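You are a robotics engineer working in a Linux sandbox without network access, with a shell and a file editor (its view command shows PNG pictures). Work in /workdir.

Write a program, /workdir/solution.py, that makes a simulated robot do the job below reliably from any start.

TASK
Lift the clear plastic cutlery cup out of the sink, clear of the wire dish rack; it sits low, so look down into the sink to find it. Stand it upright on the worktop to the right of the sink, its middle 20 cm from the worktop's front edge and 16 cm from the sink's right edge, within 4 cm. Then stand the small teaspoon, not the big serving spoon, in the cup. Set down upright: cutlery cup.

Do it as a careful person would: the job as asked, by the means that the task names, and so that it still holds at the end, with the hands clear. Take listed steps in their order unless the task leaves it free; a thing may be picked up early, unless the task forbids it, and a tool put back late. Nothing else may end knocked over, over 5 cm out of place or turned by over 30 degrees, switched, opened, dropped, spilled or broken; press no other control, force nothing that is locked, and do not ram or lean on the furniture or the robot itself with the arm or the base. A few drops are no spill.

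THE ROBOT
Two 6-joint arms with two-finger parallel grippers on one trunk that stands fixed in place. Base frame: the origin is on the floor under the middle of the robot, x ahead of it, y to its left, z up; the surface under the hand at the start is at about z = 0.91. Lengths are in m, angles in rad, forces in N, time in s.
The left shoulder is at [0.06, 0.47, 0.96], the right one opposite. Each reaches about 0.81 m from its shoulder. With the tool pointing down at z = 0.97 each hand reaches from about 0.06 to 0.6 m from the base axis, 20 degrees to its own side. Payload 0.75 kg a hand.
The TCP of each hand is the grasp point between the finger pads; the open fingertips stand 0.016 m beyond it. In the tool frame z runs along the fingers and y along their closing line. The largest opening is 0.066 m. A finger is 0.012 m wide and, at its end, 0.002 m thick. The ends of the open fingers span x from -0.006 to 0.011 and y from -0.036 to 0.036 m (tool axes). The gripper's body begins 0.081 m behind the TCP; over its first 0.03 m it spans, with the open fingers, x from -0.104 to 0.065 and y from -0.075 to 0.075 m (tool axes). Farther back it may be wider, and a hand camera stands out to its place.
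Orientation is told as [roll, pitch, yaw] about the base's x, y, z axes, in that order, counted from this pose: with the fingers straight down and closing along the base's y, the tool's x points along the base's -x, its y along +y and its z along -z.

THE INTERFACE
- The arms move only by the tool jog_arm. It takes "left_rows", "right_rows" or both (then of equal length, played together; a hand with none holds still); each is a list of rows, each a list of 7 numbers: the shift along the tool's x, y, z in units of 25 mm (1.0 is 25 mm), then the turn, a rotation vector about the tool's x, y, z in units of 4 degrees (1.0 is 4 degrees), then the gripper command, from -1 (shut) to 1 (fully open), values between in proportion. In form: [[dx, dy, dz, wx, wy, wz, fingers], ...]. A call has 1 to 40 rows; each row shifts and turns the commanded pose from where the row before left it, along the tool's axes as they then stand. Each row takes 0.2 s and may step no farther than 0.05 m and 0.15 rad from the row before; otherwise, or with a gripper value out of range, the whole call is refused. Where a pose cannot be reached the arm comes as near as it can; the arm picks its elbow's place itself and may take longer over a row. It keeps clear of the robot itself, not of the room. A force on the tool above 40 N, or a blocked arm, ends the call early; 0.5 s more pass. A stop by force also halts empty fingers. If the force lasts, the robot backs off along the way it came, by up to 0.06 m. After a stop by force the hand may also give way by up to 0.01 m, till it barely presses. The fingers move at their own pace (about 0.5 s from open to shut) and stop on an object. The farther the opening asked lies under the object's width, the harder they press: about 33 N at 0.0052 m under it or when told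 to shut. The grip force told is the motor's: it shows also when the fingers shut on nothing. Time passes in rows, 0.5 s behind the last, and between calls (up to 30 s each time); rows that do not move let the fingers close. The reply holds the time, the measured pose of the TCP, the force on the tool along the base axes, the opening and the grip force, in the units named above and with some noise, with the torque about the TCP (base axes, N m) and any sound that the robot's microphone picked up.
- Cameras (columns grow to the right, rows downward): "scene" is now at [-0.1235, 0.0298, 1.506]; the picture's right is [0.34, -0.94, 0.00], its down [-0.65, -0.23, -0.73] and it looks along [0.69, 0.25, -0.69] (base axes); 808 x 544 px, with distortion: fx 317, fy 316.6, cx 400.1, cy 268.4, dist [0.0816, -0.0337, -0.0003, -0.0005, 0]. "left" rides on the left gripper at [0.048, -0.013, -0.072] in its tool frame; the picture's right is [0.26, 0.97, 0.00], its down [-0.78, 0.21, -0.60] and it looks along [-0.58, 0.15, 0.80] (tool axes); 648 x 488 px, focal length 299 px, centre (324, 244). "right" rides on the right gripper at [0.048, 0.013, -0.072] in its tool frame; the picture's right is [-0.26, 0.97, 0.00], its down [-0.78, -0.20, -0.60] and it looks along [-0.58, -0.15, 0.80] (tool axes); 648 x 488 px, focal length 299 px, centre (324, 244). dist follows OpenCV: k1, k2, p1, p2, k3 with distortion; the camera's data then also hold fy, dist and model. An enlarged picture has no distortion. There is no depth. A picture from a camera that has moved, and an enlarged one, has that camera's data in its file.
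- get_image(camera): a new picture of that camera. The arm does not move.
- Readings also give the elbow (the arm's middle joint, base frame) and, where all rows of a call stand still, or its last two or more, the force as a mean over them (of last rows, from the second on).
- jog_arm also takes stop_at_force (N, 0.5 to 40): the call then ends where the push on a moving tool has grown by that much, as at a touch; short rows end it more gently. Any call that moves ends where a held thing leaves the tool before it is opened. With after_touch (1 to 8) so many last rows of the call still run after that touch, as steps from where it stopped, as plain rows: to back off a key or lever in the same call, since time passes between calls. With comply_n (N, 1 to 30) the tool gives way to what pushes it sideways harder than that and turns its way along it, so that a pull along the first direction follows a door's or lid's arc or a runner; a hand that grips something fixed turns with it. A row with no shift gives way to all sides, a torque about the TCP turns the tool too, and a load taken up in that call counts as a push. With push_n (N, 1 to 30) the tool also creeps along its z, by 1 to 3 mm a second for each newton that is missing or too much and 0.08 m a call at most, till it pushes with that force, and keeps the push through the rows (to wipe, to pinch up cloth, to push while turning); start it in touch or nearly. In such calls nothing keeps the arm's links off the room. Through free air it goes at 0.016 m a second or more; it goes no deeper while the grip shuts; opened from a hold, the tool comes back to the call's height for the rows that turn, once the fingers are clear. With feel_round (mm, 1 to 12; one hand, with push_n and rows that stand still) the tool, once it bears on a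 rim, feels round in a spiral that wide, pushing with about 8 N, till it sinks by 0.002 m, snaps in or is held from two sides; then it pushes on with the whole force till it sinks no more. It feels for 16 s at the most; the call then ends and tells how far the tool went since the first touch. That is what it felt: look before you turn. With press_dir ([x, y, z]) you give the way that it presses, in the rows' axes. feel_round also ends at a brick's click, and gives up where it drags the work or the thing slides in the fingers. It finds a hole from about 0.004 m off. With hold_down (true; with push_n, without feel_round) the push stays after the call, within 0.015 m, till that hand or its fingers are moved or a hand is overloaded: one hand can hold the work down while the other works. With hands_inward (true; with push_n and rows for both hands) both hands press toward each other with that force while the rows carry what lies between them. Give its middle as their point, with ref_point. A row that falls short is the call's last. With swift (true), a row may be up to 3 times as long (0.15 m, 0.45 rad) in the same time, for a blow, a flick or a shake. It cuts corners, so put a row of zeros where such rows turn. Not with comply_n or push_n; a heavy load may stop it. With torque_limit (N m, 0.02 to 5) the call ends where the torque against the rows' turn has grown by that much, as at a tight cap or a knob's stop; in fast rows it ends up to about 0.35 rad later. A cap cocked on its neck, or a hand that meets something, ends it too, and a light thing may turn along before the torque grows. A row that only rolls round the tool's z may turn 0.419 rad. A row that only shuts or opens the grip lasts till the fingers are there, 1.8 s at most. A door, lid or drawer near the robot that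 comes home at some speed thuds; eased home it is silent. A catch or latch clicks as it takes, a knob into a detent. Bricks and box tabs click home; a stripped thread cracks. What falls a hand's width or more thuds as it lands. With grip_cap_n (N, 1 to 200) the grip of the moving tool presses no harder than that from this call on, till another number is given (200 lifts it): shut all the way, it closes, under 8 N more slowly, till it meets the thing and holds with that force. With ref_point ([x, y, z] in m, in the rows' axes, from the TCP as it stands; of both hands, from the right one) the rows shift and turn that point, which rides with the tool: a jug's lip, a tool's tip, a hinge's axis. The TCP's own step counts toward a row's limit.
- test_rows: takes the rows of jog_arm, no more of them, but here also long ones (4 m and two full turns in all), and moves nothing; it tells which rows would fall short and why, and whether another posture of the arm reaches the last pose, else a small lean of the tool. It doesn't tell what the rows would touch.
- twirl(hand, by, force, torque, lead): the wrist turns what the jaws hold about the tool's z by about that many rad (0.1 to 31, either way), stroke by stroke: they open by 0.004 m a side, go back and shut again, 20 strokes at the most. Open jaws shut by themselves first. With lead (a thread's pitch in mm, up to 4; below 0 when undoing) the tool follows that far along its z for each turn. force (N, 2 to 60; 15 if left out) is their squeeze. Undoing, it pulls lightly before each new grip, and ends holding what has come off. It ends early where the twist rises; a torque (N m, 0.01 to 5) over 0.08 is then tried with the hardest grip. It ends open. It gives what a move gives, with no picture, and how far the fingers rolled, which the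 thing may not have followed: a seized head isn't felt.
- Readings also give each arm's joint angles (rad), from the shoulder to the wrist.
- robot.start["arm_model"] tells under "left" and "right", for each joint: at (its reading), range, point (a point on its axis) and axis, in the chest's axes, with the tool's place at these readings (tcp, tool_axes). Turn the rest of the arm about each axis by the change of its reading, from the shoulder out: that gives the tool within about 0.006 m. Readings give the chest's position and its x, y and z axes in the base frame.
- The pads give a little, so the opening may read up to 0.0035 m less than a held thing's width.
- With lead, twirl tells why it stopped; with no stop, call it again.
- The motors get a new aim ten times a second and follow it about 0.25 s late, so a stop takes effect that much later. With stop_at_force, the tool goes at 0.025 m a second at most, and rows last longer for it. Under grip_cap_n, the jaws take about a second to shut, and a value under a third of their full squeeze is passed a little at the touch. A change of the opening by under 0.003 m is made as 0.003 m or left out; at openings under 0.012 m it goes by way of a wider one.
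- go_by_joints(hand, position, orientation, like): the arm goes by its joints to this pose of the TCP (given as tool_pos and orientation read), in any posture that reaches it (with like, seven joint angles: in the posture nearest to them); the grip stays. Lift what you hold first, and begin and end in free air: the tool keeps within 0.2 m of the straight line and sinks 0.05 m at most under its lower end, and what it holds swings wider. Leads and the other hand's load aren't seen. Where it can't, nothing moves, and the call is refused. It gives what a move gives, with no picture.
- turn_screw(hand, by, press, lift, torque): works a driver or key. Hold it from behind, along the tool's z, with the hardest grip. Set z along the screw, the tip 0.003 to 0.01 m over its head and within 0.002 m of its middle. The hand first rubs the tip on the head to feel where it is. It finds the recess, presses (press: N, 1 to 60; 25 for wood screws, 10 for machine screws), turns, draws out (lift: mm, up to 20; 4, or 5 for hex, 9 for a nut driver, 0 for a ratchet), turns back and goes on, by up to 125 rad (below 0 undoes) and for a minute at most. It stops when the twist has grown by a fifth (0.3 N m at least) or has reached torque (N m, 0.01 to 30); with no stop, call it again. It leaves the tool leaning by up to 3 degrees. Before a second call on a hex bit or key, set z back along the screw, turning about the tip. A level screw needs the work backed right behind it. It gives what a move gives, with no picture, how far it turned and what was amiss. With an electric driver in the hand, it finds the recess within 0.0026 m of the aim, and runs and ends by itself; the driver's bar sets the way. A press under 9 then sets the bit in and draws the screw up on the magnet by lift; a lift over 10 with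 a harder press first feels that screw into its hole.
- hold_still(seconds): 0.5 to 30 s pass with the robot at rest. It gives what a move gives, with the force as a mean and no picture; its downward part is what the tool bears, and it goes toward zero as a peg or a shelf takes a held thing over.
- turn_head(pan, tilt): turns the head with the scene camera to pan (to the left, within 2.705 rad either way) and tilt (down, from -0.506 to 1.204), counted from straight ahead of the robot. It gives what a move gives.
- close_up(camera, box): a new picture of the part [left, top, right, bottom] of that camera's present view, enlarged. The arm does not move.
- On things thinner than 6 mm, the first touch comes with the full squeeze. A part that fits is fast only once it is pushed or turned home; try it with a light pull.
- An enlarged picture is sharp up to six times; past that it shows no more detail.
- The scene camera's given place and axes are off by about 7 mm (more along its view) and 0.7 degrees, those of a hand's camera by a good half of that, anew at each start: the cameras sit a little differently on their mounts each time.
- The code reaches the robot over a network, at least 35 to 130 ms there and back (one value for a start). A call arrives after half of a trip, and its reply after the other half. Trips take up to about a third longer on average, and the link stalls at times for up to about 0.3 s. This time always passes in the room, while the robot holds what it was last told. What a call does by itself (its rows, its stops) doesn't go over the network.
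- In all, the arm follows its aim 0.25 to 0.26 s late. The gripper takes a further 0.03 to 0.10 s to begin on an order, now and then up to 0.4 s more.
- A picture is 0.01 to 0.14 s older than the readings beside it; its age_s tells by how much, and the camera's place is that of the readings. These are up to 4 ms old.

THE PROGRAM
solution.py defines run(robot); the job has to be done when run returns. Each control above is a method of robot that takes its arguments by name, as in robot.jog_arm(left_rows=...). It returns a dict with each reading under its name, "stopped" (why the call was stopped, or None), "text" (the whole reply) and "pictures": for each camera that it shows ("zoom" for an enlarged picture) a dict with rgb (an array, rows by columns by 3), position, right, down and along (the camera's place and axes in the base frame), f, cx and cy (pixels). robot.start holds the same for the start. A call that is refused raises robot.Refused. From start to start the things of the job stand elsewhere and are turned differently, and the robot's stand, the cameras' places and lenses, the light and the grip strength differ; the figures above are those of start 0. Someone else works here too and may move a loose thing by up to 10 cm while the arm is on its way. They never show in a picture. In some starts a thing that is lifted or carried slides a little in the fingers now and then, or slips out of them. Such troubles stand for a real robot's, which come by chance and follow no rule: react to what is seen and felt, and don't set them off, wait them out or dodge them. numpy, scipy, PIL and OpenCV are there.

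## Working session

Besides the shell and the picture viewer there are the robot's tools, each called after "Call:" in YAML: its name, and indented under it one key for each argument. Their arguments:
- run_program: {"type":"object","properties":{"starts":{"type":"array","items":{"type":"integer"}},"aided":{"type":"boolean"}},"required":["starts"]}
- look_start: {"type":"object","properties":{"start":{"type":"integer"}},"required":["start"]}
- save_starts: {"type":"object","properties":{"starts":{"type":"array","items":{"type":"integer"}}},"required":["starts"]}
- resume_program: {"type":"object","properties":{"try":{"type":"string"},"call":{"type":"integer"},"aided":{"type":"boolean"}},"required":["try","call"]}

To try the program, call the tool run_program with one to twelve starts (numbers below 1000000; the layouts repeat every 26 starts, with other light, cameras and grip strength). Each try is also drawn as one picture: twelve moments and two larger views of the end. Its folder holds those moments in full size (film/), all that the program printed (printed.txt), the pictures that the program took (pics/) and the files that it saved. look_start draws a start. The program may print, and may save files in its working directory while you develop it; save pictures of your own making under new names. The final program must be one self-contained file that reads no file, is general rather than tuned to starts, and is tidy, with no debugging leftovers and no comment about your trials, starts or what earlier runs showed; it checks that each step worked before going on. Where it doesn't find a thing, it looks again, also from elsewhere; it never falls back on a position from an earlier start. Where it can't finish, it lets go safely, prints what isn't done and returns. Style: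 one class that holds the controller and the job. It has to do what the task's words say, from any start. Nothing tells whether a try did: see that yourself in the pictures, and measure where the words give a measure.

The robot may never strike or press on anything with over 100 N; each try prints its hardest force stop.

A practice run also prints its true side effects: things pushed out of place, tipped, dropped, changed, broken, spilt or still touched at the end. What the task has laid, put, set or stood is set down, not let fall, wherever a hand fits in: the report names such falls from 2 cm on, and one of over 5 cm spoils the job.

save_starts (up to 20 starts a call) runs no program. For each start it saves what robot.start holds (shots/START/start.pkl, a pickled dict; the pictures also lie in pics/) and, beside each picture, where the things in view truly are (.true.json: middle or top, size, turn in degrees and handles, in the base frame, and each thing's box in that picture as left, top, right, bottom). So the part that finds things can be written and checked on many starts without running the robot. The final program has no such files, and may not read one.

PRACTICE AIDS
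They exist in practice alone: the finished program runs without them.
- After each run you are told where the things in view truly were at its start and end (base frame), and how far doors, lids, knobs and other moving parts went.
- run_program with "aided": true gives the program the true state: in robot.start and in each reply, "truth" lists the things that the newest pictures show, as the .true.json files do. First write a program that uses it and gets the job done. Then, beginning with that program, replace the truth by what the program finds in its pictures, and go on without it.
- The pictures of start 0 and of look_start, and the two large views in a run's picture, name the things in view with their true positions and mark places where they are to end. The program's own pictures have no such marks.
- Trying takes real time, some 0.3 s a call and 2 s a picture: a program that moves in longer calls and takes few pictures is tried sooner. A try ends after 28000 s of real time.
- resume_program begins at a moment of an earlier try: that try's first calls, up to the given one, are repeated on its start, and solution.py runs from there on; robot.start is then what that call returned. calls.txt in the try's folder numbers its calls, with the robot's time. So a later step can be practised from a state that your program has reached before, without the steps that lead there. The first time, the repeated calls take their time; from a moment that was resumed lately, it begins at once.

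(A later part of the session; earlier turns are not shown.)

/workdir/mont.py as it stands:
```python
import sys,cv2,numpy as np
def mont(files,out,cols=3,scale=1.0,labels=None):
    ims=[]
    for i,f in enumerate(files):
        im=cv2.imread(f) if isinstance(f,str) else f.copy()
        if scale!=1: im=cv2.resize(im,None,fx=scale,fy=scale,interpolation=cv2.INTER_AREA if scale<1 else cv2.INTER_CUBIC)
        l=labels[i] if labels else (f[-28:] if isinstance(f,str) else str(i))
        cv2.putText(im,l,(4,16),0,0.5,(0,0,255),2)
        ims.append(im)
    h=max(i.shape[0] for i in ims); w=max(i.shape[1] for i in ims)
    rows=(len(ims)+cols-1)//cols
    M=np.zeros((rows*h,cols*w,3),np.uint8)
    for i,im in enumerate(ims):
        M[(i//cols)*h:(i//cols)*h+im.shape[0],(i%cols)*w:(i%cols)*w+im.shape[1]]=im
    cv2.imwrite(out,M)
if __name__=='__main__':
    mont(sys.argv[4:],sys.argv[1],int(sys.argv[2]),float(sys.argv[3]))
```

```bash
cd /workdir && cat src/50_control.py
```

```text
# ----------------------------------------------------------------- the job

class CutleryJob:
    """Controller for the two arms, and the job."""

    AREA = (-0.14, -0.72), (0.42, 0.10)

    def __init__(self, robot):
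        self.robot = robot
        self.state = robot.start
        chest = np.array(robot.start["chest position"])
        self.arms = {h: read_arm(robot.start["arm_model"][h], chest) for h in HANDS}
        self.errors = {camera: np.zeros(12) for camera in (*HANDS, "scene")}
        self.mount = {h: inverted(self.tool(h)) @ make_view(robot.start["pictures"][h], h, None).told for h in HANDS}
        self.leading = {h: np.zeros(6) for h in HANDS}
        self.lead = {h: np.zeros(6) for h in HANDS}
        self.aim = {h: self.joints(h) for h in HANDS}
        self.opening = {h: OPEN for h in HANDS}
        self.cup_shape, self.spoon_shape = cup_shape(), spoon_shape()
        self.cup_grasps, self.spoon_grasps = cup_grasps(), spoon_grasps()
        self.overview = self.sink = self.edge = self.goal = self.things = None
        self.cup = self.spoon = self.held = None
        self.spoon_given = False

    # ------------------------------------------------------------- motion

    def readings(self, hand):
        return np.array(self.state[hand + "_joint angles"])[JOINTS]

    def joints(self, hand):
        return self.readings(hand) + self.errors[hand][:6]

    def tool(self, hand):
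        return forward(self.arms[hand], self.joints(hand))

    def follow(self, hand, path):
        """Take the joints along a path, leading each by its sag and friction."""
        side, aim, commands = self.leading[hand], self.joints(hand), []
        for q in path:
            moving = ((q - aim) * side > 0) | (np.abs(q - aim) > 0.002)
            side, aim = np.where(moving, np.sign(q - aim), side), np.where(moving, q, aim)
            commands.append(aim + side * FRICTION - SAG)
        rows = self.rows_for(hand, [self.joints(hand) + self.lead[hand], *commands])
        self.leading[hand], self.lead[hand], self.aim[hand] = side, side * FRICTION - SAG, aim
        return self.jog(hand, rows)

    def relax(self, hand):
        """Stop pressing on what the last move ran into."""
        rows = self.rows_for(hand, [self.aim[hand] + self.lead[hand], self.joints(hand) - SAG])
        self.leading[hand], self.lead[hand], self.aim[hand] = np.zeros(6), -SAG, self.joints(hand)
        return self.jog(hand, rows)

    def rows_for(self, hand, commands):
        poses, rows = forward(self.arms[hand], np.array(commands) - self.errors[hand][:6]), []
        for start, end in zip(poses, poses[1:]):
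            change = difference(start, end)
            count = int(max(norm(change[:3]) / 0.048, norm(change[3:]) / 0.145)) + 1
            parts = between(start, end, np.linspace(0, 1, count + 1))
            rows += list(difference(parts[:-1], parts[1:]) / np.repeat([0.025, np.radians(4)], 3))
        return rows

    def jog(self, hand, rows):
        """Play rows with the fingers as set; False if the robot ended them early."""
        fingers = 2 * self.opening[hand] / OPEN - 1
        for first in range(0, len(rows), 40):
            batch = [[*map(float, row), fingers] for row in rows[first:first + 40]]
            self.state = self.robot.jog_arm(**{hand + "_rows": batch})
            if self.state["stopped"]:
                log("STOPPED", self.state["stopped"])
                self.aim[hand] = self.joints(hand)
                if "now the measured" in self.state["stopped"]:
                    self.lead[hand] = np.zeros(6)
                return False
        return True

    def grip(self, hand, opening):
        self.opening[hand] = opening
        self.jog(hand, np.zeros((2, 6)))
        return self.state[hand + "_opening"]

    def shares(self, hand, end, step):
        change = difference(self.tool(hand), end)
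        return eased(int(max(norm(change[:3]), 0.25 * norm(change[3:])) / step) + 2)

    def move(self, hand, pose, step=0.02, within=None):
        """Straight move, trimmed afterwards until the TCP is `within` that distance."""
        for _ in range(4 if within else 1):
            path = inverse(self.arms[hand], between(self.tool(hand), pose, self.shares(hand, pose, step)))
            if not self.smooth(hand, path) or not self.follow(hand, path):
                return False
            if within and norm(origin(self.tool(hand)) - origin(pose)) < within:
                break
        return True

    def smooth(self, hand, path):
        return bool((np.abs(np.diff([self.joints(hand), *path], axis=0)) < 0.6).all())

    def travel(self, hand, pose, step=0.035):
        """Move through free air: straight if that is clear, else by the joints in a rising arc."""
        start, end = self.joints(hand), inverse(self.arms[hand], pose)
        if np.isnan(end).any():
            return False
        paths = [inverse(self.arms[hand], between(self.tool(hand), pose, self.shares(hand, pose, step)))]
        for rise in (0, 0.08, 0.16, 0.3, 0.45, 0.65):
            t = eased(int(max(len(paths[0]), np.abs(end - start).max() / 0.15) + 16 * rise) + 1)[:, None]
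            paths.append(start + t * (end - start) - rise * np.minimum(1, 4 * np.minimum(t, 1 - t)) * np.eye(6)[1])
        ends = np.array([start, end])
        if slack(paths[0]).min() < min(0.1, slack(ends).min() - 0.03) or not self.smooth(hand, paths[0]):
            del paths[0]
        room, places = self.clearance(hand, ends, self.cup), origin(forward(self.arms[hand], ends))
        lacking = []
        for path in paths:
            away = norm(origin(forward(self.arms[hand], path))[:, None] - places)
            wanted = np.minimum((room - 0.004 + 0.2 * away).min(1), 0.025)
            lacking.append(max((wanted - self.clearance(hand, path, self.cup)).max(), 0))
        if min(lacking) > 0: log("travel", hand, np.round(lacking, 3), room.round(3))
        return min(lacking) < 0.012 and self.follow(hand, paths[np.argmin(lacking)])

    def parking(self, hand):
        shoulder = self.arms[hand].shoulder
        outward = turn(Z, 0.4 * np.sign(shoulder[1]))
        return frame(outward @ TOOL_DOWN, shoulder * [1, 1, 0] + outward @ [0.25, 0, TOP + 0.24])

    def park(self, hand):
        parked = norm(origin(self.tool(hand)) - origin(self.parking(hand))) < 0.03
        return parked or self.travel(hand, self.parking(hand))

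    # ----------------------------------------------------------- planning

    def above_worktop(self, points):
        """Distance from the worktop and from the sink's walls."""
        local = placed(inverted(self.sink), points)
        return gap(local[..., :2].min(-1), local[..., 2])

    def from_things(self, points):
        """Distance from what else stands on the worktop."""
        local = placed(inverted(self.sink), points)
        cells = np.clip((local[..., :2] - self.AREA[0]) / 0.002, 0, np.array(self.things.shape) - 1).astype(int)
        return np.minimum(gap(self.things[cells[..., 0], cells[..., 1]], local[..., 2] - 0.10),
                          self.edge + CLUTTER - local[..., 0])

    def clearance(self, hand, q, cup, touching=False):
        """Least distance of hand, forearm and load from the room; `touching` frees fingertips and load."""
        arm = self.arms[hand]
        tools = forward(arm, q)
        wrist = origin(backed(tools, arm.hand))[:, None]
        links = np.concatenate([wrist + 0.04 * axes(tools)[:, None, :, 2],
                                wrist + np.linspace(0, 0.6, 4)[:, None] * (elbow_of(arm, q)[:, None] - wrist)], 1)
        load = [placed(inverted(self.held.grasp), self.held.shape.lowest)] if self.held and not touching else []
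        points = np.concatenate([links, placed(tools, np.concatenate([BODY, *load, FINGERS]))], 1)
        worktop = self.above_worktop(points)
        walls = np.ones_like(worktop) if cup is None else from_cup(points, cup)
        if touching:
            worktop[:, -len(FINGERS):] = walls[:, -len(FINGERS):6 - len(FINGERS)] = 1
        room = np.min([worktop, walls, self.from_things(points)], 0)
        room[:, :links.shape[1]] -= 0.04
        return room.min(1)

    def ease(self, hand, pose_sets, cup, touching=False):
        """How comfortably the arm takes all poses of a set: 1 is ample, 0 and less impossible."""
        q = inverse(self.arms[hand], np.array(pose_sets))
        score = np.minimum(slack(q).min(0) / 0.3, 1)
        for postures in q:
            able = score > 0
            score[able] = np.minimum(score[able], self.clearance(hand, postures[able], cup, touching) / 0.025)
        return score

    def eases(self, grasps, poses, raised, cup=None):
        """For each hand, the ease of each grasp (columns) on a thing at each pose (rows) and raised from there."""
        tools = np.reshape(poses, (-1, 1, 4, 4)) @ grasps.poses
        ways = [tools, backed(tools, 0.07), np.reshape(raised, (-1, 1, 4, 4)) @ grasps.poses]
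        scores = np.array([self.ease(hand, ways, cup, touching=True) for hand in HANDS])
        return np.where(scores > 0, scores / (1 + grasps.costs), -1)

    def viewpoint(self, hand, target, distance, swing=0.0, roam=0.0):
        """A comfortable tool pose from which the hand camera looks down on a point.

        With `roam` it may aim that far beside it, so as to see as much open worktop as it can.
        """
        count, random = 4000, np.random.default_rng(0)
        noise = random.normal(size=(6, count))
        sight = unit(np.array([-0.3, 0.0, 1.0]))
        yaw = heading(target - self.arms[hand].shoulder) + swing + 0.7 * noise[0]
        R = from_rotvec(random.normal(size=(count, 3)) * [0.3, 0.3, 0]) @ turn(Z, yaw) @ TOOL_DOWN
        aims = target + roam * noise[1:4].T * [1, 1, 0]
        eyes = aims - (distance + 0.04 * noise[4])[:, None] * (R @ sight)
        tools = frame(R, eyes - R @ origin(self.mount[hand]))
        cost = (np.arccos(-(R @ sight)[:, 2]) / 0.3) ** 2 + (noise[[0, 1, 2, 4] if roam else [0, 4]] ** 2).sum(0)
        if roam:
            around = np.array([[x, y, 0.016] for x in (-0.02, 0.004, 0.025) for y in (-0.05, 0, 0.05)])
            spots = on_plane(eyes[:, None], placed(tools, around) - eyes[:, None], TOP)
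            u, v, _ = np.moveaxis(placed(inverted(self.sink), spots), -1, 0)
            cost += 2.0 * ((u < self.edge) | (u > 0.35) | ((u > 0) & (v > 0))).sum(1)
        able = self.ease(hand, [tools, shifted(tools, -0.025 * Z)], self.cup)
        cost += 10 * (1 - able)
        return tools[np.where(able > 0.3, cost, np.inf).argmin()] if able.max() > 0.3 else None

    def spots(self, low, high):
        """Free points of the worktop within a rectangle in the sink's frame."""
        points = plane_grid(self.sink, low, high, 0.03).reshape(-1, 3)
        return points[self.from_things(points) > 0.09]

    @staticmethod
    def best_transfer(picks, puts, targets, final, bonus=0.0):
        """The hand, grasp and target with the most ease at both ends."""
        ease = np.minimum(picks, puts)
        h, t, g = np.unravel_index(np.where(ease > 0, ease + 0.1 * (picks + puts) + bonus, -9).argmax(), ease.shape)
        return Record(hand=HANDS[h], grasp=g, target=targets[t], final=final, ease=ease[h, t, g])

    @staticmethod
    def with_onward(rests, ends):
        """The eases at resting poses, each no more than that of going on from there to the end."""
        onward = np.minimum(rests, ends.max(1, keepdims=True)).max((0, 2))
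        return np.minimum(rests, onward[:, None])

    def plan_cup(self, aside=False):
        """Straight to the goal if an arm can; else, or to get it `aside`, to a place from which one can."""
        grasps, depth = self.cup_grasps, TOP - origin(self.cup)[2]
        picks = self.eases(grasps, self.cup, shifted(self.cup, (depth + 0.025) * Z))
        if depth > 0.01:
            outward = np.radians(grasps.walls) + heading(axes(self.cup)[:, 0]) - heading(axes(self.sink)[:, 0])
            picks = np.where(np.cos(outward) > 0.7, picks, -1)
        goals = upright(self.goal, 36)
        ends = self.eases(grasps, goals, shifted(goals, 0.025 * Z))
        direct = self.best_transfer(picks, ends, goals, True)
        if direct.ease > 0.45 and not aside:
            return direct
        points = self.spots((self.edge + 0.06, -0.4 if aside else -0.25), (0.1, 0.03))
        local = placed(inverted(self.sink), points)
        points = points[(local[:, :2].min(1) < -0.05) & (from_spoon(points, self.spoon) > (0.14 if aside else 0.075))]
        stops = upright(points, 12)
        rests = self.with_onward(self.eases(grasps, stops, shifted(stops, 0.025 * Z)), ends)
        local = placed(inverted(self.sink), origin(stops))
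        footing = np.minimum(np.minimum(-local[:, :2].min(1), local[:, 0] - self.edge), 0.09)
        staged = self.best_transfer(picks, rests, stops, False, 5 * footing[:, None])
        return staged if aside or staged.ease > direct.ease + 0.15 else direct

    def plan_spoon(self, cup):
        """Into the cup if an arm can and the spoon leaves it room, else to a place from which one can."""
        grasps, goals, raised = self.spoon_grasps, standing_in(cup), shifted(self.spoon, 0.05 * Z)
        ends = np.where(grasps.alongs < 0, self.eases(grasps, goals, entering(goals), cup), -1)
        side_on = np.abs(axes(goals)[:, :, 1] @ unit(origin(cup) - origin(self.overview.pose)))
        bonus = 0.3 * side_on + axes(goals)[:, 2, 0]
        direct = self.best_transfer(self.eases(grasps, self.spoon, raised, cup), ends, goals, True, bonus[:, None])
        if cup is not self.cup and from_spoon(origin(cup), self.spoon) < 0.095:
            direct.ease = -1
        if direct.ease > 0.3:
            return direct
        points = self.spots((self.edge + 0.09, -0.5), (0.12, -0.2))
        cups = np.array([origin(T) for T in (cup, self.cup) if T is not None])
        stops = upright(points[norm(points[:, None] - cups).min(1) > 0.18], 12)
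        rests = self.with_onward(self.eases(grasps, stops, shifted(stops, 0.05 * Z), cup), ends)
        way = norm(origin(stops) - origin(self.spoon))
        staged = self.best_transfer(self.eases(grasps, self.spoon, raised, self.cup), rests, stops, False, -0.3 * way[:, None])
        return staged if staged.ease > direct.ease + 0.1 else direct

    # ------------------------------------------------------------ looking

    def picture(self, camera, box=None):
        """A new picture, or an enlarged part of one, with its camera's pose corrected."""
        if camera in HANDS:
            self.state = self.robot.hold_still(seconds=0.5)
        if box is None:
            picture = self.robot.get_image(camera=camera)["pictures"][camera]
        else:
            picture = self.robot.close_up(camera=camera, box=box)["pictures"]["zoom"]
        view = make_view(picture, camera, self.readings(camera) if camera in HANDS else None)
        view.pose = corrected(view, self.arms, self.errors)
        parts = {h: arm_outlines(self.arms[h], self.joints(h), self.state[h + "_opening"]) for h in HANDS}
        view.hidden = covered(view, parts[camera][:2] if camera in HANDS else parts["left"] + parts["right"])
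        return view

    def zoom(self, points):
        """The scene camera's enlarged picture of some points."""
        pixels = project(self.overview, np.reshape(points, (-1, 3)))
        size = np.array(self.overview.rgb.shape[1::-1])
        half = size * np.clip((np.ptp(pixels, axis=0) / size).max(), 1 / 6, 1) / 2
        middle = np.clip((pixels.min(0) + pixels.max(0)) / 2, half, size - half)
        return self.picture("scene", [int(k) for k in (*(middle - half), *(middle + half))])

    def zoom_on(self, *points):
        return self.zoom(np.array(points)[:, None] + 0.08 * np.array([X, -X, Y, -Y, Z, -Z]))

    def zoom_on_worktop(self):
        return self.zoom(placed(self.sink, np.array([[u, v, 0] for (u, _), (_, v) in itertools.product(self.AREA, repeat=2)])))

    def survey(self):
        """Find the sink and the worktop's front edge with the scene camera."""
        for pan, tilt in ((0.0, 0.8), (0.3, 0.9), (-0.3, 0.7)):
            self.robot.turn_head(pan=pan, tilt=tilt)
            self.overview = self.picture("scene")
            self.sink = find_sink_corner(self.overview)
            if self.sink is None:
                continue
            away, left, _ = axes(self.sink).T
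            edge = find_border(self.overview, origin(self.sink), left, away, (-0.5, 0.1), (-0.22, -0.03))
            if edge is not None:
                self.edge = (edge.point - origin(self.sink)) @ away
                return
        raise RuntimeError("the sink and the worktop's edge are not to be seen")

    def map_things(self, view):
        """Map what else stands on the worktop; what the cup or an arm hides stays as it was."""
        grid = plane_grid(self.sink, *self.AREA, 0.002)
        u, v, _ = np.moveaxis(placed(inverted(self.sink), grid), -1, 0)
        things = find_things(view, grid) & (u > self.edge + 0.04) & (v < -0.02)
        if self.things is not None:
            cup = [] if self.cup is None else [placed(self.cup, self.cup_shape.points * [1.3, 1.3, 1.15] - 0.01 * Z)]
            things = np.where(sample(view.hidden | covered(view, cup), project(view, grid)) > 0, self.things < 0, things)
        things &= from_spoon(grid, self.spoon) > 0.03
        self.things = 0.002 * (ndimage.distance_transform_edt(~things) - ndimage.distance_transform_edt(things)
                               if things.any() else np.full(things.shape, 500))

    def calibrate(self):
        """Find the arms' joint offsets and the cameras' mounting errors from views of the worktop."""
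        grid = plane_grid(self.sink, (self.edge + 0.02, -0.5), (0.33, 0.25), 0.001)
        u, v, _ = np.moveaxis(placed(inverted(self.sink), grid), -1, 0)
        open_top = (u < -0.015) | (v < -0.015)
        views = [self.zoom(placed(self.sink, np.array([[-0.14, -0.36, 0], [0.25, 0.04, 0], [-0.14, 0.04, 0]])))]
        for hand, across in (("right", -0.25), ("left", -0.12)):
            target = placed(self.sink, np.array([0.03, across, 0]))
            for swing, distance in ((-0.8, 0.27), (0.0, 0.21), (0.0, 0.31), (0.8, 0.25)):
                pose = self.viewpoint(hand, target, distance, swing, roam=0.06)
                if pose is not None and self.travel(hand, pose):
                    views.append(self.picture(hand))
            self.park(hand)
        specks = [speckles(view, grid, open_top) for view in views]
        matches = {(i, j): match_speckles(specks[i], specks[j]) for j in range(len(views)) for i in range(j)}
        matches = {pair: rays for pair, rays in matches.items() if rays is not None}
        log("matches", len(matches), "of", len(views))
        self.errors = solve_errors(views, matches, self.arms)
        for view in (self.overview, *views):
            view.pose = corrected(view, self.arms, self.errors)
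        return views

    def measure_goal(self, views):
        """Settle the sink's frame and the front edge from calibrated views, and with them the cup's place."""
        corner, (away, left, _) = origin(self.sink), axes(self.sink).T
        borders = [find_border(self.overview, corner, *lie) for lie in (
            (away, -left, (0.04, 0.34), (-0.04, 0.05)), (left, -away, (0.04, 0.34), (-0.04, 0.05)))]
        if None not in borders:
            side, front = borders
            R = turn(Z, heading(side.way + np.cross(front.way, Z)))
            self.sink = frame(R, side.point + R[:, 0] * ((front.point - side.point) @ R[:, 0]))
        corner, (away, left, _) = origin(self.sink), axes(self.sink).T
        overhead = [view for view in views if (origin(view.pose) - corner) @ away > self.edge + 0.02]
        edges = [find_border(view, corner, left, away, (-0.5, 0.2), (self.edge - 0.02, self.edge + 0.06))
                 for view in overhead]
        edges = [(edge.point - corner) @ away for edge in edges if edge is not None]
        log("edges", round(self.edge, 3), np.round(edges, 3))
        if edges:
            self.edge = np.median(edges)
        self.goal = placed(self.sink, np.array([self.edge + FROM_EDGE, -FROM_SINK, 0]))
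```

```bash
cd /workdir && cat src/60_job.py e6.py lib.py lg.sh build.sh
```

```text
    def match(self, views, shape, guesses, depth=0.001):
        """The best fit of a resting thing; `depth` is how unsure its height is."""
        return fit(views, shape, guesses, np.array([0.005, 0.005, depth, *np.radians([shape.rocks, 1, 3])]))

    def find_on_worktop(self, view, shape):
        """Where a view shows a thing on the worktop, checked in an enlarged picture; None if nowhere."""
        if shape is self.spoon_shape:
            basin = placed(self.sink, np.array([[u, v, 0] for u in (-0.005, 0.45) for v in (-0.005, 0.3)]))
            view = Record(**{**vars(view), "hidden": view.hidden | covered(view, [basin])})
        found = self.match([view], shape, search(view, shape, self.sink, (self.edge, -0.65), (0.3, 0.15), keep=4))
        first = found.support
        if view.camera == "scene" and found.support > 0.7 * shape.sure:
            found = self.match([self.zoom_on(placed(found.pose, shape.middle))], shape,
                               [found.pose, found.pose @ frame(turn(Z, np.pi), 0)])
        log("  find", shape.name, view.camera, "%.2f %.2f" % (first, found.support), origin(found.pose).round(3), round(np.degrees(heading(axes(found.pose)[:, 0]))))
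        return levelled(found.pose, TOP) if found.support > shape.sure else None

    def look(self):
        """With both arms out of the way, see where the cup, the spoon and the other things are."""
        require(all([self.park(hand) for hand in HANDS]), "an arm can't get out of the way")
        view = self.zoom_on_worktop()
        self.cup = self.find_on_worktop(view, self.cup_shape)
        self.spoon = self.find_on_worktop(view, self.spoon_shape)
        self.map_things(view)

    def look_down(self, hand, target, distance):
        pose = self.viewpoint(hand, target, distance)
        return self.picture(hand) if pose is not None and self.travel(hand, pose) else None

    def look_over_worktop(self, shape):
        """Search the worktop with the hand cameras."""
        for hand, place in (("right", (0.05, -0.2, 0)), ("right", (0.05, -0.42, 0)), ("left", (0.0, -0.03, 0))):
            view = self.look_down(hand, placed(self.sink, np.array(place)), 0.36)
            pose = None if view is None else self.find_on_worktop(view, shape)
            self.park(hand)
            if pose is not None:
                return pose
        return None

    def look_into_sink(self):
        """Search the sink for the cup from above, at all depths."""
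        for u, v in ((0.13, 0.13), (0.09, 0.09), (0.2, 0.2), (0.13, 0.33)):
            view = self.look_down("left", placed(self.sink, np.array([u, v, -0.15])), 0.33)
            if view is None:
                continue
            guesses = [guess for depth in (0.3, 0.26, 0.22, 0.18) for guess in search(
                view, self.cup_shape, shifted(self.sink, -depth * Z), (0.04, 0.04), (u + 0.17, v + 0.17), keep=2)]
            found = self.match([view], self.cup_shape, guesses, depth=0.015)
            log("  sink", "%.2f %.2f" % (found.support, found.quality), origin(found.pose).round(3))
            if found.support > 0.55:
                return levelled(found.pose, origin(found.pose)[2])
        self.park("left")
        return None

    def spoon_stands(self):
        """Look down into the cup for the spoon."""
        for hand in HANDS[::-1]:
            view = self.look_down(hand, origin(self.cup) + 0.06 * Z, 0.24)
            self.park(hand)
        return True

    # ----------------------------------------------------------- handling

    def holding(self):
        return self.state[self.held.hand + "_opening"] > 0.0005

    def carried(self):
        return self.tool(self.held.hand) @ inverted(self.held.grasp)

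    def settle(self, hand, reach):
        """Lower the tool step by step, by `reach` at most, until something stops it."""
        step = 0.0022
        for _ in range(round(reach / step)):
            start = self.tool(hand)
            moved = self.move(hand, shifted(start, -step * Z))
            log("    settle %.1f" % (1e3 * (origin(start) - origin(self.tool(hand)))[2]))
            if not moved or (origin(start) - origin(self.tool(hand)))[2] < 0.45 * step:
                break
        self.relax(hand)

    def hover(self, hand, shape, pose, grasp):
        """Bring the open hand over its grasp and see from there where the thing is now."""
        depth, lost = TOP - origin(pose)[2], "the %s is no longer where it was" % shape.name
        for _ in range(3):
            above = backed(pose @ grasp, 0.075)
            if depth > 0.01 and origin(self.tool(hand))[2] > TOP:
                require(self.travel(hand, shifted(above, max(depth - 0.07, 0) * Z)), "no way over the sink")
            require((depth > 0.01 or self.travel(hand, above)) and self.move(hand, above, within=0.003),
                    "no way to the " + shape.name)
            view = self.picture(hand)
            found = self.match([view], shape, [pose, *search(view, shape, pose, (-0.1, -0.1), (0.1, 0.1), keep=2)],
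                               depth=0.005 if depth > 0.01 else 0.001)
            log("  hover %.2f %.2f" % (found.quality, found.visible), (difference(pose, found.pose) * [1e3, 1e3, 1e3, 57, 57, 57]).round())
            require(found.quality > 0.75 * shape.sure and found.visible > 0.35, lost)
            found = levelled(found.pose, origin(found.pose)[2] if depth > 0.01 else TOP)
            shift, pose = norm(origin(found @ grasp) - origin(pose @ grasp)), found
            require(shift < 0.04, lost)
            if shift < 0.015:
                return pose
        raise RuntimeError(lost)

    def lift(self, hand, shape, pose, height):
        """Pinch the thing at `pose` and raise it that high over the worktop."""
        require(0.0005 < self.grip(hand, SHUT) < 0.012, "the fingers missed the " + shape.name)
        tool = self.tool(hand)
        self.held = Record(hand=hand, shape=shape, grasp=inverted(pose) @ tool, home=pose)
        rise = TOP - origin(pose)[2] + height
        log("  shut %.4f" % self.state[hand + "_opening"])
        for up, step in ((0.03, 0.008), (rise, 0.02)):
            require(self.move(hand, shifted(tool, up * Z), step) and self.holding(), "the %s did not come up" % shape.name)

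    def carry(self, targets, raised, preference):
        """Take what is held over the target that suits the arm best, and return this target."""
        hand, tools, overs = self.held.hand, targets @ self.held.grasp, raised @ self.held.grasp
        ease = self.ease(hand, [tools, backed(tools, 0.07), overs], self.cup, touching=True)
        best = np.where(ease > 0, np.minimum(ease, 0.5) + preference, -9).argmax()
        log("  carry %.2f" % ease[best], best)
        require(ease[best] > 0 and self.travel(hand, overs[best], step=0.025) and self.holding(),
                "the %s did not get to its place" % self.held.shape.name)
        return targets[best]

    def carry_over(self, target, height):
        """Carry to that height over a place on the worktop, turned as little as the arm needs."""
        angles = np.radians([0, -10, 10, -20, 20, -35, 35, -60, 60])
        targets = target @ frame(turn(Z, angles), 0)
        return self.carry(targets, shifted(targets, height * Z), -0.3 * np.abs(angles))

    def release(self, hand, opening):
        """Part the fingers a little, draw them back and up, and only then open them wide."""
        self.grip(hand, max(opening, self.opening[hand]))
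        self.held = None
        self.move(hand, backed(self.tool(hand), 0.075), step=0.015)
        low = TOP + 0.07 - origin(self.tool(hand))[2]
        if low > 0:
            self.move(hand, shifted(self.tool(hand), low * Z))
        self.grip(hand, OPEN)

    def set_down(self, target):
        """Lower what is held until it rests on the target, and leave it there."""
        hand, shape, tool = self.held.hand, self.held.shape, target @ self.held.grasp
        require(self.move(hand, shifted(tool, 0.022 * Z), step=0.015) and self.holding()
                and self.move(hand, shifted(tool, 0.009 * Z), step=0.005), "the %s did not come down" % shape.name)
        self.settle(hand, 0.018 if shape is self.cup_shape else 0.009)
        log("  down", (1e3 * (origin(self.tool(hand)) - origin(tool))).round(1))
        if shape is self.cup_shape:
            self.cup = target
        self.release(hand, shape.ajar)

    def check_held_cup(self):
        """See whether the cup has slid or swung in the fingers."""
        hand, cup = self.held.hand, self.carried()
        found = fit([self.picture(hand), self.zoom_on(placed(cup, self.cup_shape.middle))], self.cup_shape,
                    [shifted(cup, -slide * Z) for slide in (0, 0.012, 0.024)],
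                    np.array([0.004, 0.004, 0.005, *np.radians([2.5, 2.5, 2])]), origin(self.held.grasp))
        log("  held cup %.2f %.2f" % (found.quality, found.visible), (difference(cup, found.pose) * [1e3, 1e3, 1e3, 57, 57, 57]).round())
        if found.quality > 0.33 and found.visible > 0.25:
            self.held.grasp = inverted(found.pose) @ self.tool(hand)

    def check_held_spoon(self):
        """See that the cup is still there, and whether the spoon has slid or swung in the fingers."""
        spoon, tool = self.carried(), self.tool(self.held.hand)
        view = self.zoom_on(origin(spoon), origin(self.cup) + 0.08 * Z)
        cup = self.match([view], self.cup_shape, [self.cup])
        log("  cup below %.2f %.2f" % (cup.quality, cup.visible), (difference(self.cup, cup.pose) * [1e3, 1e3, 1e3, 57, 57, 57]).round())
        require(cup.visible < 0.3 or (cup.quality > 0.3 and norm(origin(cup.pose) - origin(self.cup)) < 0.012),
                "the cutlery cup is no longer where it was")
        if unhidden(view, project(view, placed(spoon, self.spoon_shape.points))).mean() < 0.6:
            log("  spoon hidden")
            return
        pinch = frame(np.eye(3), placed(self.held.grasp, FINGERTIP - 0.004 * Z))
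        swings = frame(turn(Y, np.radians([[0], [15], [30]])) @ turn(X, np.radians([0, 90, -90])), 0).reshape(-1, 4, 4)
        found = fit([view], self.spoon_shape, spoon @ pinch @ swings @ inverted(pinch),
                    np.array([0.007, 0.004, 0.004, *np.radians([12, 5, 1])]), origin(pinch))
        log("  held spoon %.2f %.2f" % (found.quality, found.visible), (difference(spoon, found.pose) * [1e3, 1e3, 1e3, 57, 57, 57]).round())
        if found.quality > 0.7 and found.visible > 0.5:
            R = from_rotvec(np.cross(axes(spoon)[:, 0], axes(found.pose)[:, 0])) @ axes(spoon)
            self.held.grasp = inverted(frame(R, placed(found.pose, SPOON_TIP) - R @ SPOON_TIP)) @ tool

    def move_cup(self, plan):
        log("CUP", plan.hand, "%.2f" % plan.ease, plan.final, plan.grasp, origin(plan.target).round(3), "t", round(self.state["time_s"]))
        require(plan.ease > 0, "no arm can take the cutlery cup to its place")
        hand, shape, grasp = plan.hand, self.cup_shape, self.cup_grasps.poses[plan.grasp]
        self.cup_grasps.costs[plan.grasp] += 0.3
        cup = self.hover(hand, shape, self.cup, grasp)
        self.grip(hand, shape.ajar)
        require(self.move(hand, cup @ grasp, step=0.012, within=0.002), "the fingers did not get over the cup's wall")
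        self.cup = None
        self.lift(hand, shape, cup, 0.035)
        self.check_held_cup()
        target = self.carry_over(plan.target, 0.035)
        self.check_held_cup()
        self.set_down(self.carry_over(target, 0.03))
        self.cup_grasps.costs[plan.grasp] -= 0.3

    def move_spoon(self, plan):
        log("SPOON", plan.hand, "%.2f" % plan.ease, plan.final, plan.grasp, self.spoon_grasps.poses[plan.grasp][:3, 2:].T.round(3).tolist(), origin(plan.target).round(3), "t", round(self.state["time_s"]))
        hand, shape, grasp = plan.hand, self.spoon_shape, self.spoon_grasps.poses[plan.grasp]
        self.spoon_grasps.costs[plan.grasp] += 0.3
        spoon = self.hover(hand, shape, self.spoon, grasp)
        self.grip(hand, shape.ajar)
        require(self.move(hand, shifted(spoon @ grasp, 0.018 * Z), within=0.0015)
                and self.move(hand, shifted(spoon @ grasp, 0.006 * Z), step=0.005), "the fingers did not get down to the spoon")
        self.settle(hand, 0.013)
        log("  table", (1e3 * (origin(inverted(spoon) @ self.tool(hand)) - origin(grasp))).round(1))
        self.spoon = None
        self.lift(hand, shape, spoon, 0.05)
        if plan.final:
            self.stand_spoon(plan.target)
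        else:
            self.set_down(self.carry_over(plan.target, 0.045))
        self.spoon_grasps.costs[plan.grasp] -= 0.3

    def stand_spoon(self, planned):
        """Lower the held spoon into the cup until its bowl is on the floor, and let it lean on the rim."""
        hand, targets = self.held.hand, standing_in(self.cup)
        preference = -0.3 * norm(to_rotvec(transposed(axes(planned)) @ axes(targets)))
        self.spoon_given = True
        self.carry(targets, entering(targets), preference)
        self.check_held_spoon()
        tool = self.carry(targets, entering(targets), preference) @ self.held.grasp
        require(self.move(hand, shifted(tool, 0.012 * Z), step=0.012) and self.move(hand, tool, step=0.003),
                "the teaspoon did not go into the cup")
        log("  in", (1e3 * (origin(self.tool(hand)) - origin(tool))).round(1), self.state[hand + "_opening"])
        self.relax(hand)
        self.release(hand, self.spoon_shape.ajar)

    def let_go(self):
        """After a mishap, put back what is still held and take the hand away."""
        for _ in range(3):
            if self.held is None or not self.holding():
                break
            try:
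                home, hand = self.held.home, self.held.hand
                over = TOP + 0.04 - origin(home)[2]
                if norm((origin(self.carried()) - origin(home))[:2]) > 0.02:
                    self.travel(hand, shifted(home @ self.held.grasp, over * Z), step=0.025)
                require(norm((origin(self.carried()) - origin(home))[:2]) < 0.02, "no way back")
                self.set_down(home)
            except RuntimeError:
                continue
        for hand in HANDS:
            if self.held and self.held.hand == hand and self.holding():
                self.settle(hand, 0.3)
            if self.opening[hand] < OPEN or origin(self.tool(hand))[2] < TOP + 0.05:
                self.release(hand, 0.024)

    # ------------------------------------------------------------ the job

    def prepare(self):
        for hand in HANDS:
            self.move(hand, self.parking(hand), step=0.04)
        self.survey()
        self.map_things(self.zoom_on_worktop())
        self.measure_goal(self.calibrate())
        log("goal", self.goal.round(4), "t", round(self.state["time_s"]))

    def cup_in_place(self):
        return self.cup is not None and norm(origin(self.cup) - self.goal) < 0.02

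    def next_step(self):
        """Look, and do what is due; True when nothing is left to do."""
        self.look()
        if self.spoon is None and self.spoon_given and self.cup_in_place() and self.spoon_stands():
            return True
        if self.spoon is None:
            self.spoon = self.look_over_worktop(self.spoon_shape)
        if self.cup_in_place():
            require(self.spoon is not None, "the teaspoon is not to be seen")
            plan = self.plan_spoon(self.cup)
            self.move_spoon(plan) if plan.ease > 0 else self.move_cup(self.plan_cup(aside=True))
            return False
        plan = None if self.spoon is None else self.plan_spoon(frame(np.eye(3), self.goal))
        if plan is not None and plan.ease > 0 and not plan.final:
            self.move_spoon(plan)
            return False
        if self.cup is None:
            self.cup = self.look_into_sink()
        if self.cup is None:
            self.cup = self.look_over_worktop(self.cup_shape)
        require(self.cup is not None, "the cutlery cup is not to be seen")
        plan = self.plan_cup()
        self.park("right" if plan.hand == "left" else "left")
        self.move_cup(plan)
        return False

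    def run(self):
        setbacks = 0
        for _ in range(20):
            try:
                if self.goal is None:
                    self.prepare()
                if self.next_step():
                    print("Done: the cutlery cup stands in its place with the teaspoon in it.")
                    return
            except (RuntimeError, self.robot.Refused) as trouble:
                print("Setback:", trouble)
                log("SETBACK", trouble)
                self.let_go()
                setbacks += 1
                if setbacks == 8:
                    break
        print("Not done:", "standing the teaspoon in the cup." if self.cup_in_place()
              else "placing the cutlery cup and standing the teaspoon in it.")


def run(robot):
    CutleryJob(robot).run()


import pickle, sys, traceback
class Dev(CutleryJob):
    views=[]
    def picture(self,camera,box=None):
        v=super().picture(camera,box)
        f=sys._getframe(1)
        while f.f_code.co_name in('zoom','zoom_on','zoom_on_worktop','look_down'): f=f.f_back
        v.tag=f.f_code.co_name;v.tools={h:self.tool(h) for h in HANDS};v.opening={h:self.state[h+'_opening'] for h in HANDS}
        v.expect=self.carried() if self.held else None;v.cup=self.cup;v.spoon=self.spoon;v.truth=[]
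        self.views.append(v);return v
    def move_spoon(self,plan):
        if plan.final and not self.spoon_given: self.spoon_stands()
        super().move_spoon(plan)
def run(robot):
    np.set_printoptions(suppress=True,linewidth=200)
    j=Dev(robot)
    try: j.run()
    finally:
        for v in j.views: v.pose=corrected(v,j.arms,j.errors);v.rgb=v.hidden=None
        pickle.dump(dict(log=j.views,arms=j.arms,errors=j.errors,sink=j.sink,edge=j.edge,goal=j.goal,mount=j.mount),open('log.pkl','wb'))
import glob,json,pickle,time,sys
exec(''.join(open(f).read() for f in sorted(glob.glob('/workdir/src/*.py'))))
from mont import mont
np.set_printoptions(suppress=True,linewidth=200,precision=3)
def load(n):
    D=Record(**pickle.load(open(f'/workdir/runs/{n}/log.pkl','rb')));D.name=n
    F=[f for f in sorted(glob.glob(f'/workdir/runs/{n}/pics/*.png'),key=lambda f:int(f.split('/')[-1].split('_')[0])) if '/000_' not in f]
    assert len(F)==len(D.log),(len(F),len(D.log))
    for v,f in zip(D.log,F):
        if v.rgb is None: v.rgb=cv2.imread(f)[...,::-1].copy()
    return D
def tr(v,name):
    for t in v.truth:
        if t['name']==name and 'centre' in t: return t
def cup_true(v):
    t=tr(v,'cutlery cup')
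    if t is None: return None
    return frame(turn(Z,np.radians(t['yaw']+90)),[*t['centre'][:2],t['foot_top_z'][0]])@frame(np.eye(3),[0,0.009,0])
def spoon_true(v):
    t=tr(v,'teaspoon')
    return None if t is None else frame(turn(Z,np.radians(t['yaw'])),[*t['centre'][:2],TOP])
def ortho(v,T,half=0.075,step=0.00025,lines=True):
    g=plane_grid(T,(-half,-half),(half+step/2,half+step/2),step)
    im=rectify(v,g)[0][::-1,::-1,::-1].astype(np.uint8).copy()
    if lines:
        n=round(0.01/step);c=len(im)//2
        for t in range(c%n,len(im),n): im[t,::4]=(0,0,255);im[::4,t]=(0,0,255)
        im[c]=(0,0,255);im[:,c]=(0,0,255)
    return im
def hide(D,v):
    if getattr(v,'hidden',None) is not None: return v
    G=[]
    for h in HANDS:
        if v.camera in (h,'scene'):
            q=v.q+D.errors[h][:6] if v.camera==h else inverse(D.arms[h],v.tools[h])
            g=arm_outlines(D.arms[h],q,v.opening[h]);G+=g[:2] if v.camera==h else g
    v.hidden=covered(v,G);return v
def draw(v,shape,T,im=None,col=(0,0,255)):
    if im is None:
        im=v.rgb[...,::-1].copy()
        c,_=cv2.findContours(v.hidden,cv2.RETR_LIST,cv2.CHAIN_APPROX_SIMPLE);cv2.drawContours(im,c,-1,(0,255,255),1)
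    if T is not None:
        for p in project(v,placed(T,shape.points[shape.edges>0])):
            if abs(p).max()<3000: cv2.circle(im,(int(p[0]*8),int(p[1]*8)),6,col,-1,cv2.LINE_AA,3)
    return im
CUP,SP=cup_shape(),spoon_shape()
RUNS=sorted(f.split('/')[-2] for f in glob.glob('/workdir/runs/*/log.pkl') if f.split('/')[-2]>='007')
#!/bin/bash
# compact log view
python - "$@" <<'PY'
import sys,re
t=open(f'/workdir/runs/{sys.argv[1]}/log.txt').read()
t=re.sub(r'\n    settle (\S+)',r' s\1',t);t=t.replace('cutlery cup','cup').replace('teaspoon','sp');t=re.sub(r' +',' ',t).replace('. ',' ').replace('.]',']').replace('[ ','[')
t=re.sub(r'\n (?!find cup)',' |',t)
L=t.split('\n');a,b=(int(x) for x in (sys.argv[2:]+['0','999'])[:2]) if len(sys.argv)>2 else (0,999)
print('\n'.join(L[a:b]))
PY
#!/bin/bash
cat src/*.py "$@" > solution.py
```

```bash
cd /workdir && ls runs | tail -30 && cat shm.py t11.py && ./lg.sh 009_start27 0 30
```

```text
003_start0
004_start0
004_start13
005_start0
005_start7
006_start10
006_start4
006_start6
007_start3
007_start8
008_start1
008_start10
008_start18
008_start2
008_start23
008_start5
008_start6
008_start9
009_start27
009_start34
009_start36
from lib import *
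# python shm.py cols scale run:i,j,k run:...
ims=[];lab=[]
for a in sys.argv[3:]:
    n,I=a.split(':');L=load(n).log
    for i in map(int,I.split(',')):
        ims.append(cv2.resize(L[i].rgb[...,::-1],(648,436 if L[i].camera=='scene' else 488)));lab.append(f'{n[9:]} {i} {L[i].tag}')
mont(ims,'v/a.png',int(sys.argv[1]),float(sys.argv[2]),lab)
from lib import *
r=np.radians
def standing(views,cup):
    rnd=np.random.default_rng(0);n=6000
    tips=np.c_[rnd.uniform(-.028,.028,(n,2)),np.full(n,CUP_FLOOR)]
    a=rnd.uniform(0,2*np.pi,n);w=np.stack([np.cos(a),np.sin(a)],-1);tops=np.c_[w/np.maximum(np.abs(w).max(1,keepdims=True),.8)*.044-[.004,0],np.full(n,CUP_HEIGHT)]
    d=unit(tips-tops)
    R=turn(Z,heading(d))@turn(Y,np.arccos(d[:,2])-np.pi/2)@turn(X,rnd.uniform(0,2*np.pi,n))
    P=cup@frame(R,tips)@frame(np.eye(3),[-SPOON_HALF,0,-.008])
    maps=[edge_maps(v,origin(cup)+.06*Z) for v in views]
    s,vis=edge_support(maps,SP,P,2)
    return fit(views,SP,P[np.argsort(-s)[:4]],np.array([.002,.002,.002,r(15),r(2),r(2)]))
ims=[]
for n in RUNS:
    D=load(n);o=[]
    for i,v in enumerate(D.log):
        if v.tag=='map':
            T=cup_true(v)
            if T is None or T[2,3]<.9: continue
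            hide(D,v);c=fit([v],CUP,[T],np.array([.006,.006,.0005,r(.3),r(.3),r(3)])).pose
            t0=time.time();f=standing([v],c);t=tr(v,'teaspoon');inn=t['centre'][2]>.94
            o.append('%s%.2f'%('IN' if inn else '',f.quality)+(str(((placed(f.pose,np.array([0,0,.007]))-t['centre'])*1e3).round()) if inn else ''))
            if inn:
                im=draw(v,SP,f.pose);p=project(v,origin(c)+.07*Z).astype(int);ims.append(im[p[1]-100:p[1]+100,p[0]-100:p[0]+100]);ims.append(v.rgb[p[1]-100:p[1]+100,p[0]-100:p[0]+100,::-1].copy())
    print(n,' '.join(o),round(time.time()-t0,1))
mont(ims,'v/a.png',8,1.2)
matches 36 of 9
edges -0.153 [-0.12 -0.119 -0.119 -0.118]
goal [0.4541 -0.0911 0.91 ] t 52
 find cup scene 0.32 0.29 [0.5 -0.221 0.911] -14 |find sp scene 1.12 1.23 [0.552 -0.096 0.91 ] 107
SPOON right 0.50 False 65 [[0.0, -0.469, -0.883], [0.001, 0.004, 0.02]] [0.462 -0.281 0.91 ] t 52 |hover 1.40 0.93 [-2 1 0 3 -1 1] s1.5 s1.1 s0.5 |table [0.3 -2 2.6] |shut 0.0018 |carry 1.00 0 s1.6 s3.0 s2.3 s2.2 |down [2 1.7 0.7]
 find cup scene 0.33 0.29 [0.5 -0.221 0.911] -14 |find sp scene 1.03 1.16 [0.46 -0.277 0.912] 101 |sink 0.71 0.72 [0.481 0.165 0.661]
CUP left 0.95 False 12 [0.315 0.001 0.91 ] t 115 |hover 0.77 0.72 [1 2 -2 1 0 0] |shut 0.0013 |held cup 0.51 1.02 [1 -1 -2 -0 -1 -0] |carry 1.00 0 |held cup 0.52 0.46 [1 -1 -2 -1 1 1] |carry 0.91 0 s2.4 s1.5 s3.1 s3.4 s-1.0 |down [-0.9 -0 0.2]
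 find cup scene 0.60 0.50 [0.31 -0.001 0.91 ] 60 |find sp scene 1.03 1.18 [0.459 -0.277 0.912] 100
CUP right 0.95 True 16 [0.454 -0.091 0.91 ] t 164 |hover 0.57 0.89 [0 -2 -0 1 0 -0] |shut 0.0013 |held cup 0.44 0.38 [1 1 -1 0 0 0] |carry 1.00 0 |held cup 0.40 0.46 [2 -10 -4 -3 0 -0] |carry 1.00 0 s3.7 s0.3 |down [1.4 -0.6 6.1]
 find cup scene 0.52 0.52 [0.44 -0.083 0.911] 50 |find sp scene 1.03 1.17 [0.459 -0.276 0.912] 101
SPOON right 0.75 True 10 [[0.5, 0.0, -0.866], [-0.044, 0.0, 0.018]] [0.446 -0.051 0.983] t 231 |hover 1.30 1.00 [-2 2 1 17 -1 3] s2.0 s1.3 s0.0 |table [0.3 0.2 2.1] |shut 0.0070 |carry 1.00 14 |cup below 0.48 0.93 [0 -1 1 1 0 0] |held spoon 1.06 0.80 [3 2 2 14 -1 1] |carry 1.00 14 |in [-2.1 0.7 1.1] 0.007
 find cup scene 0.48 0.46 [0.44 -0.083 0.911] 51 |find sp scene 0.79 0.83 [0.632 -0.576 0.909] -172
SPOON right 0.11 False 49 [[-0.259, 0.0, -0.966], [0.003, 0.0, 0.018]] [0.46 -0.431 0.91 ] t 278 |hover 0.74 0.88 [13 -11 -0 -3 13 -160]
SETBACK the fingers did not get down to the spoon
 find cup scene 0.47 0.46 [0.44 -0.083 0.912] 51 |find sp scene 0.77 0.87 [0.632 -0.573 0.911] -176
SPOON right 0.11 False 51 [[-0.259, -0.234, -0.937], [0.003, 0.002, 0.02]] [0.46 -0.431 0.91 ] t 301
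travel right [0.016 0.018 0.008 0.004 0.005 0.005 0.006] [0.226 0.008] |hover 0.88 0.71 [41 1 -1 3 -0 26]
SETBACK the sp is no longer where it was
travel right [0.016 0.017 0.006 0.006 0.007 0.006 0.006] [0.009 0.224]
 find cup scene 0.43 0.45 [0.441 -0.083 0.911] 51 |find sp scene 0.79 0.85 [0.633 -0.574 0.91 ] -176
SPOON right 0.05 False 50 [[-0.259, -0.234, -0.937], [0.011, 0.002, 0.019]] [0.46 -0.431 0.91 ] t 323
travel right [0.015 0.017 0.009 0.01 0.006 0.002 0.002] [0.226 0.01 ] |hover 0.72 1.00 [63 3 0 2 -6 -135]
SETBACK the sp is no longer where it was
travel right [0.014 0.016 0.008 0.009 0.005 0.001 0.002] [0.009 0.224]
 find cup scene 0.47 0.46 [0.44 -0.083 0.911] 51 |find sp scene 0.78 0.92 [0.626 -0.577 0.91 ] -176
SPOON right 0.16 False 51 [[-0.259, -0.234, -0.937], [0.003, 0.002, 0.02]] [0.46 -0.431 0.91 ] t 347
travel right [0.011 0.015 0.006 0.004 0.004 0.004 0.006] [0.229 0.006] |hover 0.87 0.75 [35 -1 -0 11 1 27] |hover 0.81 0.85 [27 3 -1 -0 3 -150] |hover 0.97 0.78 [14 -8 -0 -12 -0 -14]
SETBACK the sp is no longer where it was
 find cup scene 0.47 0.46 [0.44 -0.083 0.912] 51 |find sp scene 0.78 0.92 [0.626 -0.577 0.91 ] -176
SPOON right 0.14 False 51 [[-0.259, -0.234, -0.937], [0.003, 0.002, 0.02]] [0.46 -0.431 0.91 ] t 384
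```

```bash
cd /workdir && python shm.py 3 0.7 009_start27:35,36 009_start34:61,62 009_start36:35,36
```

```text
(no output)
```

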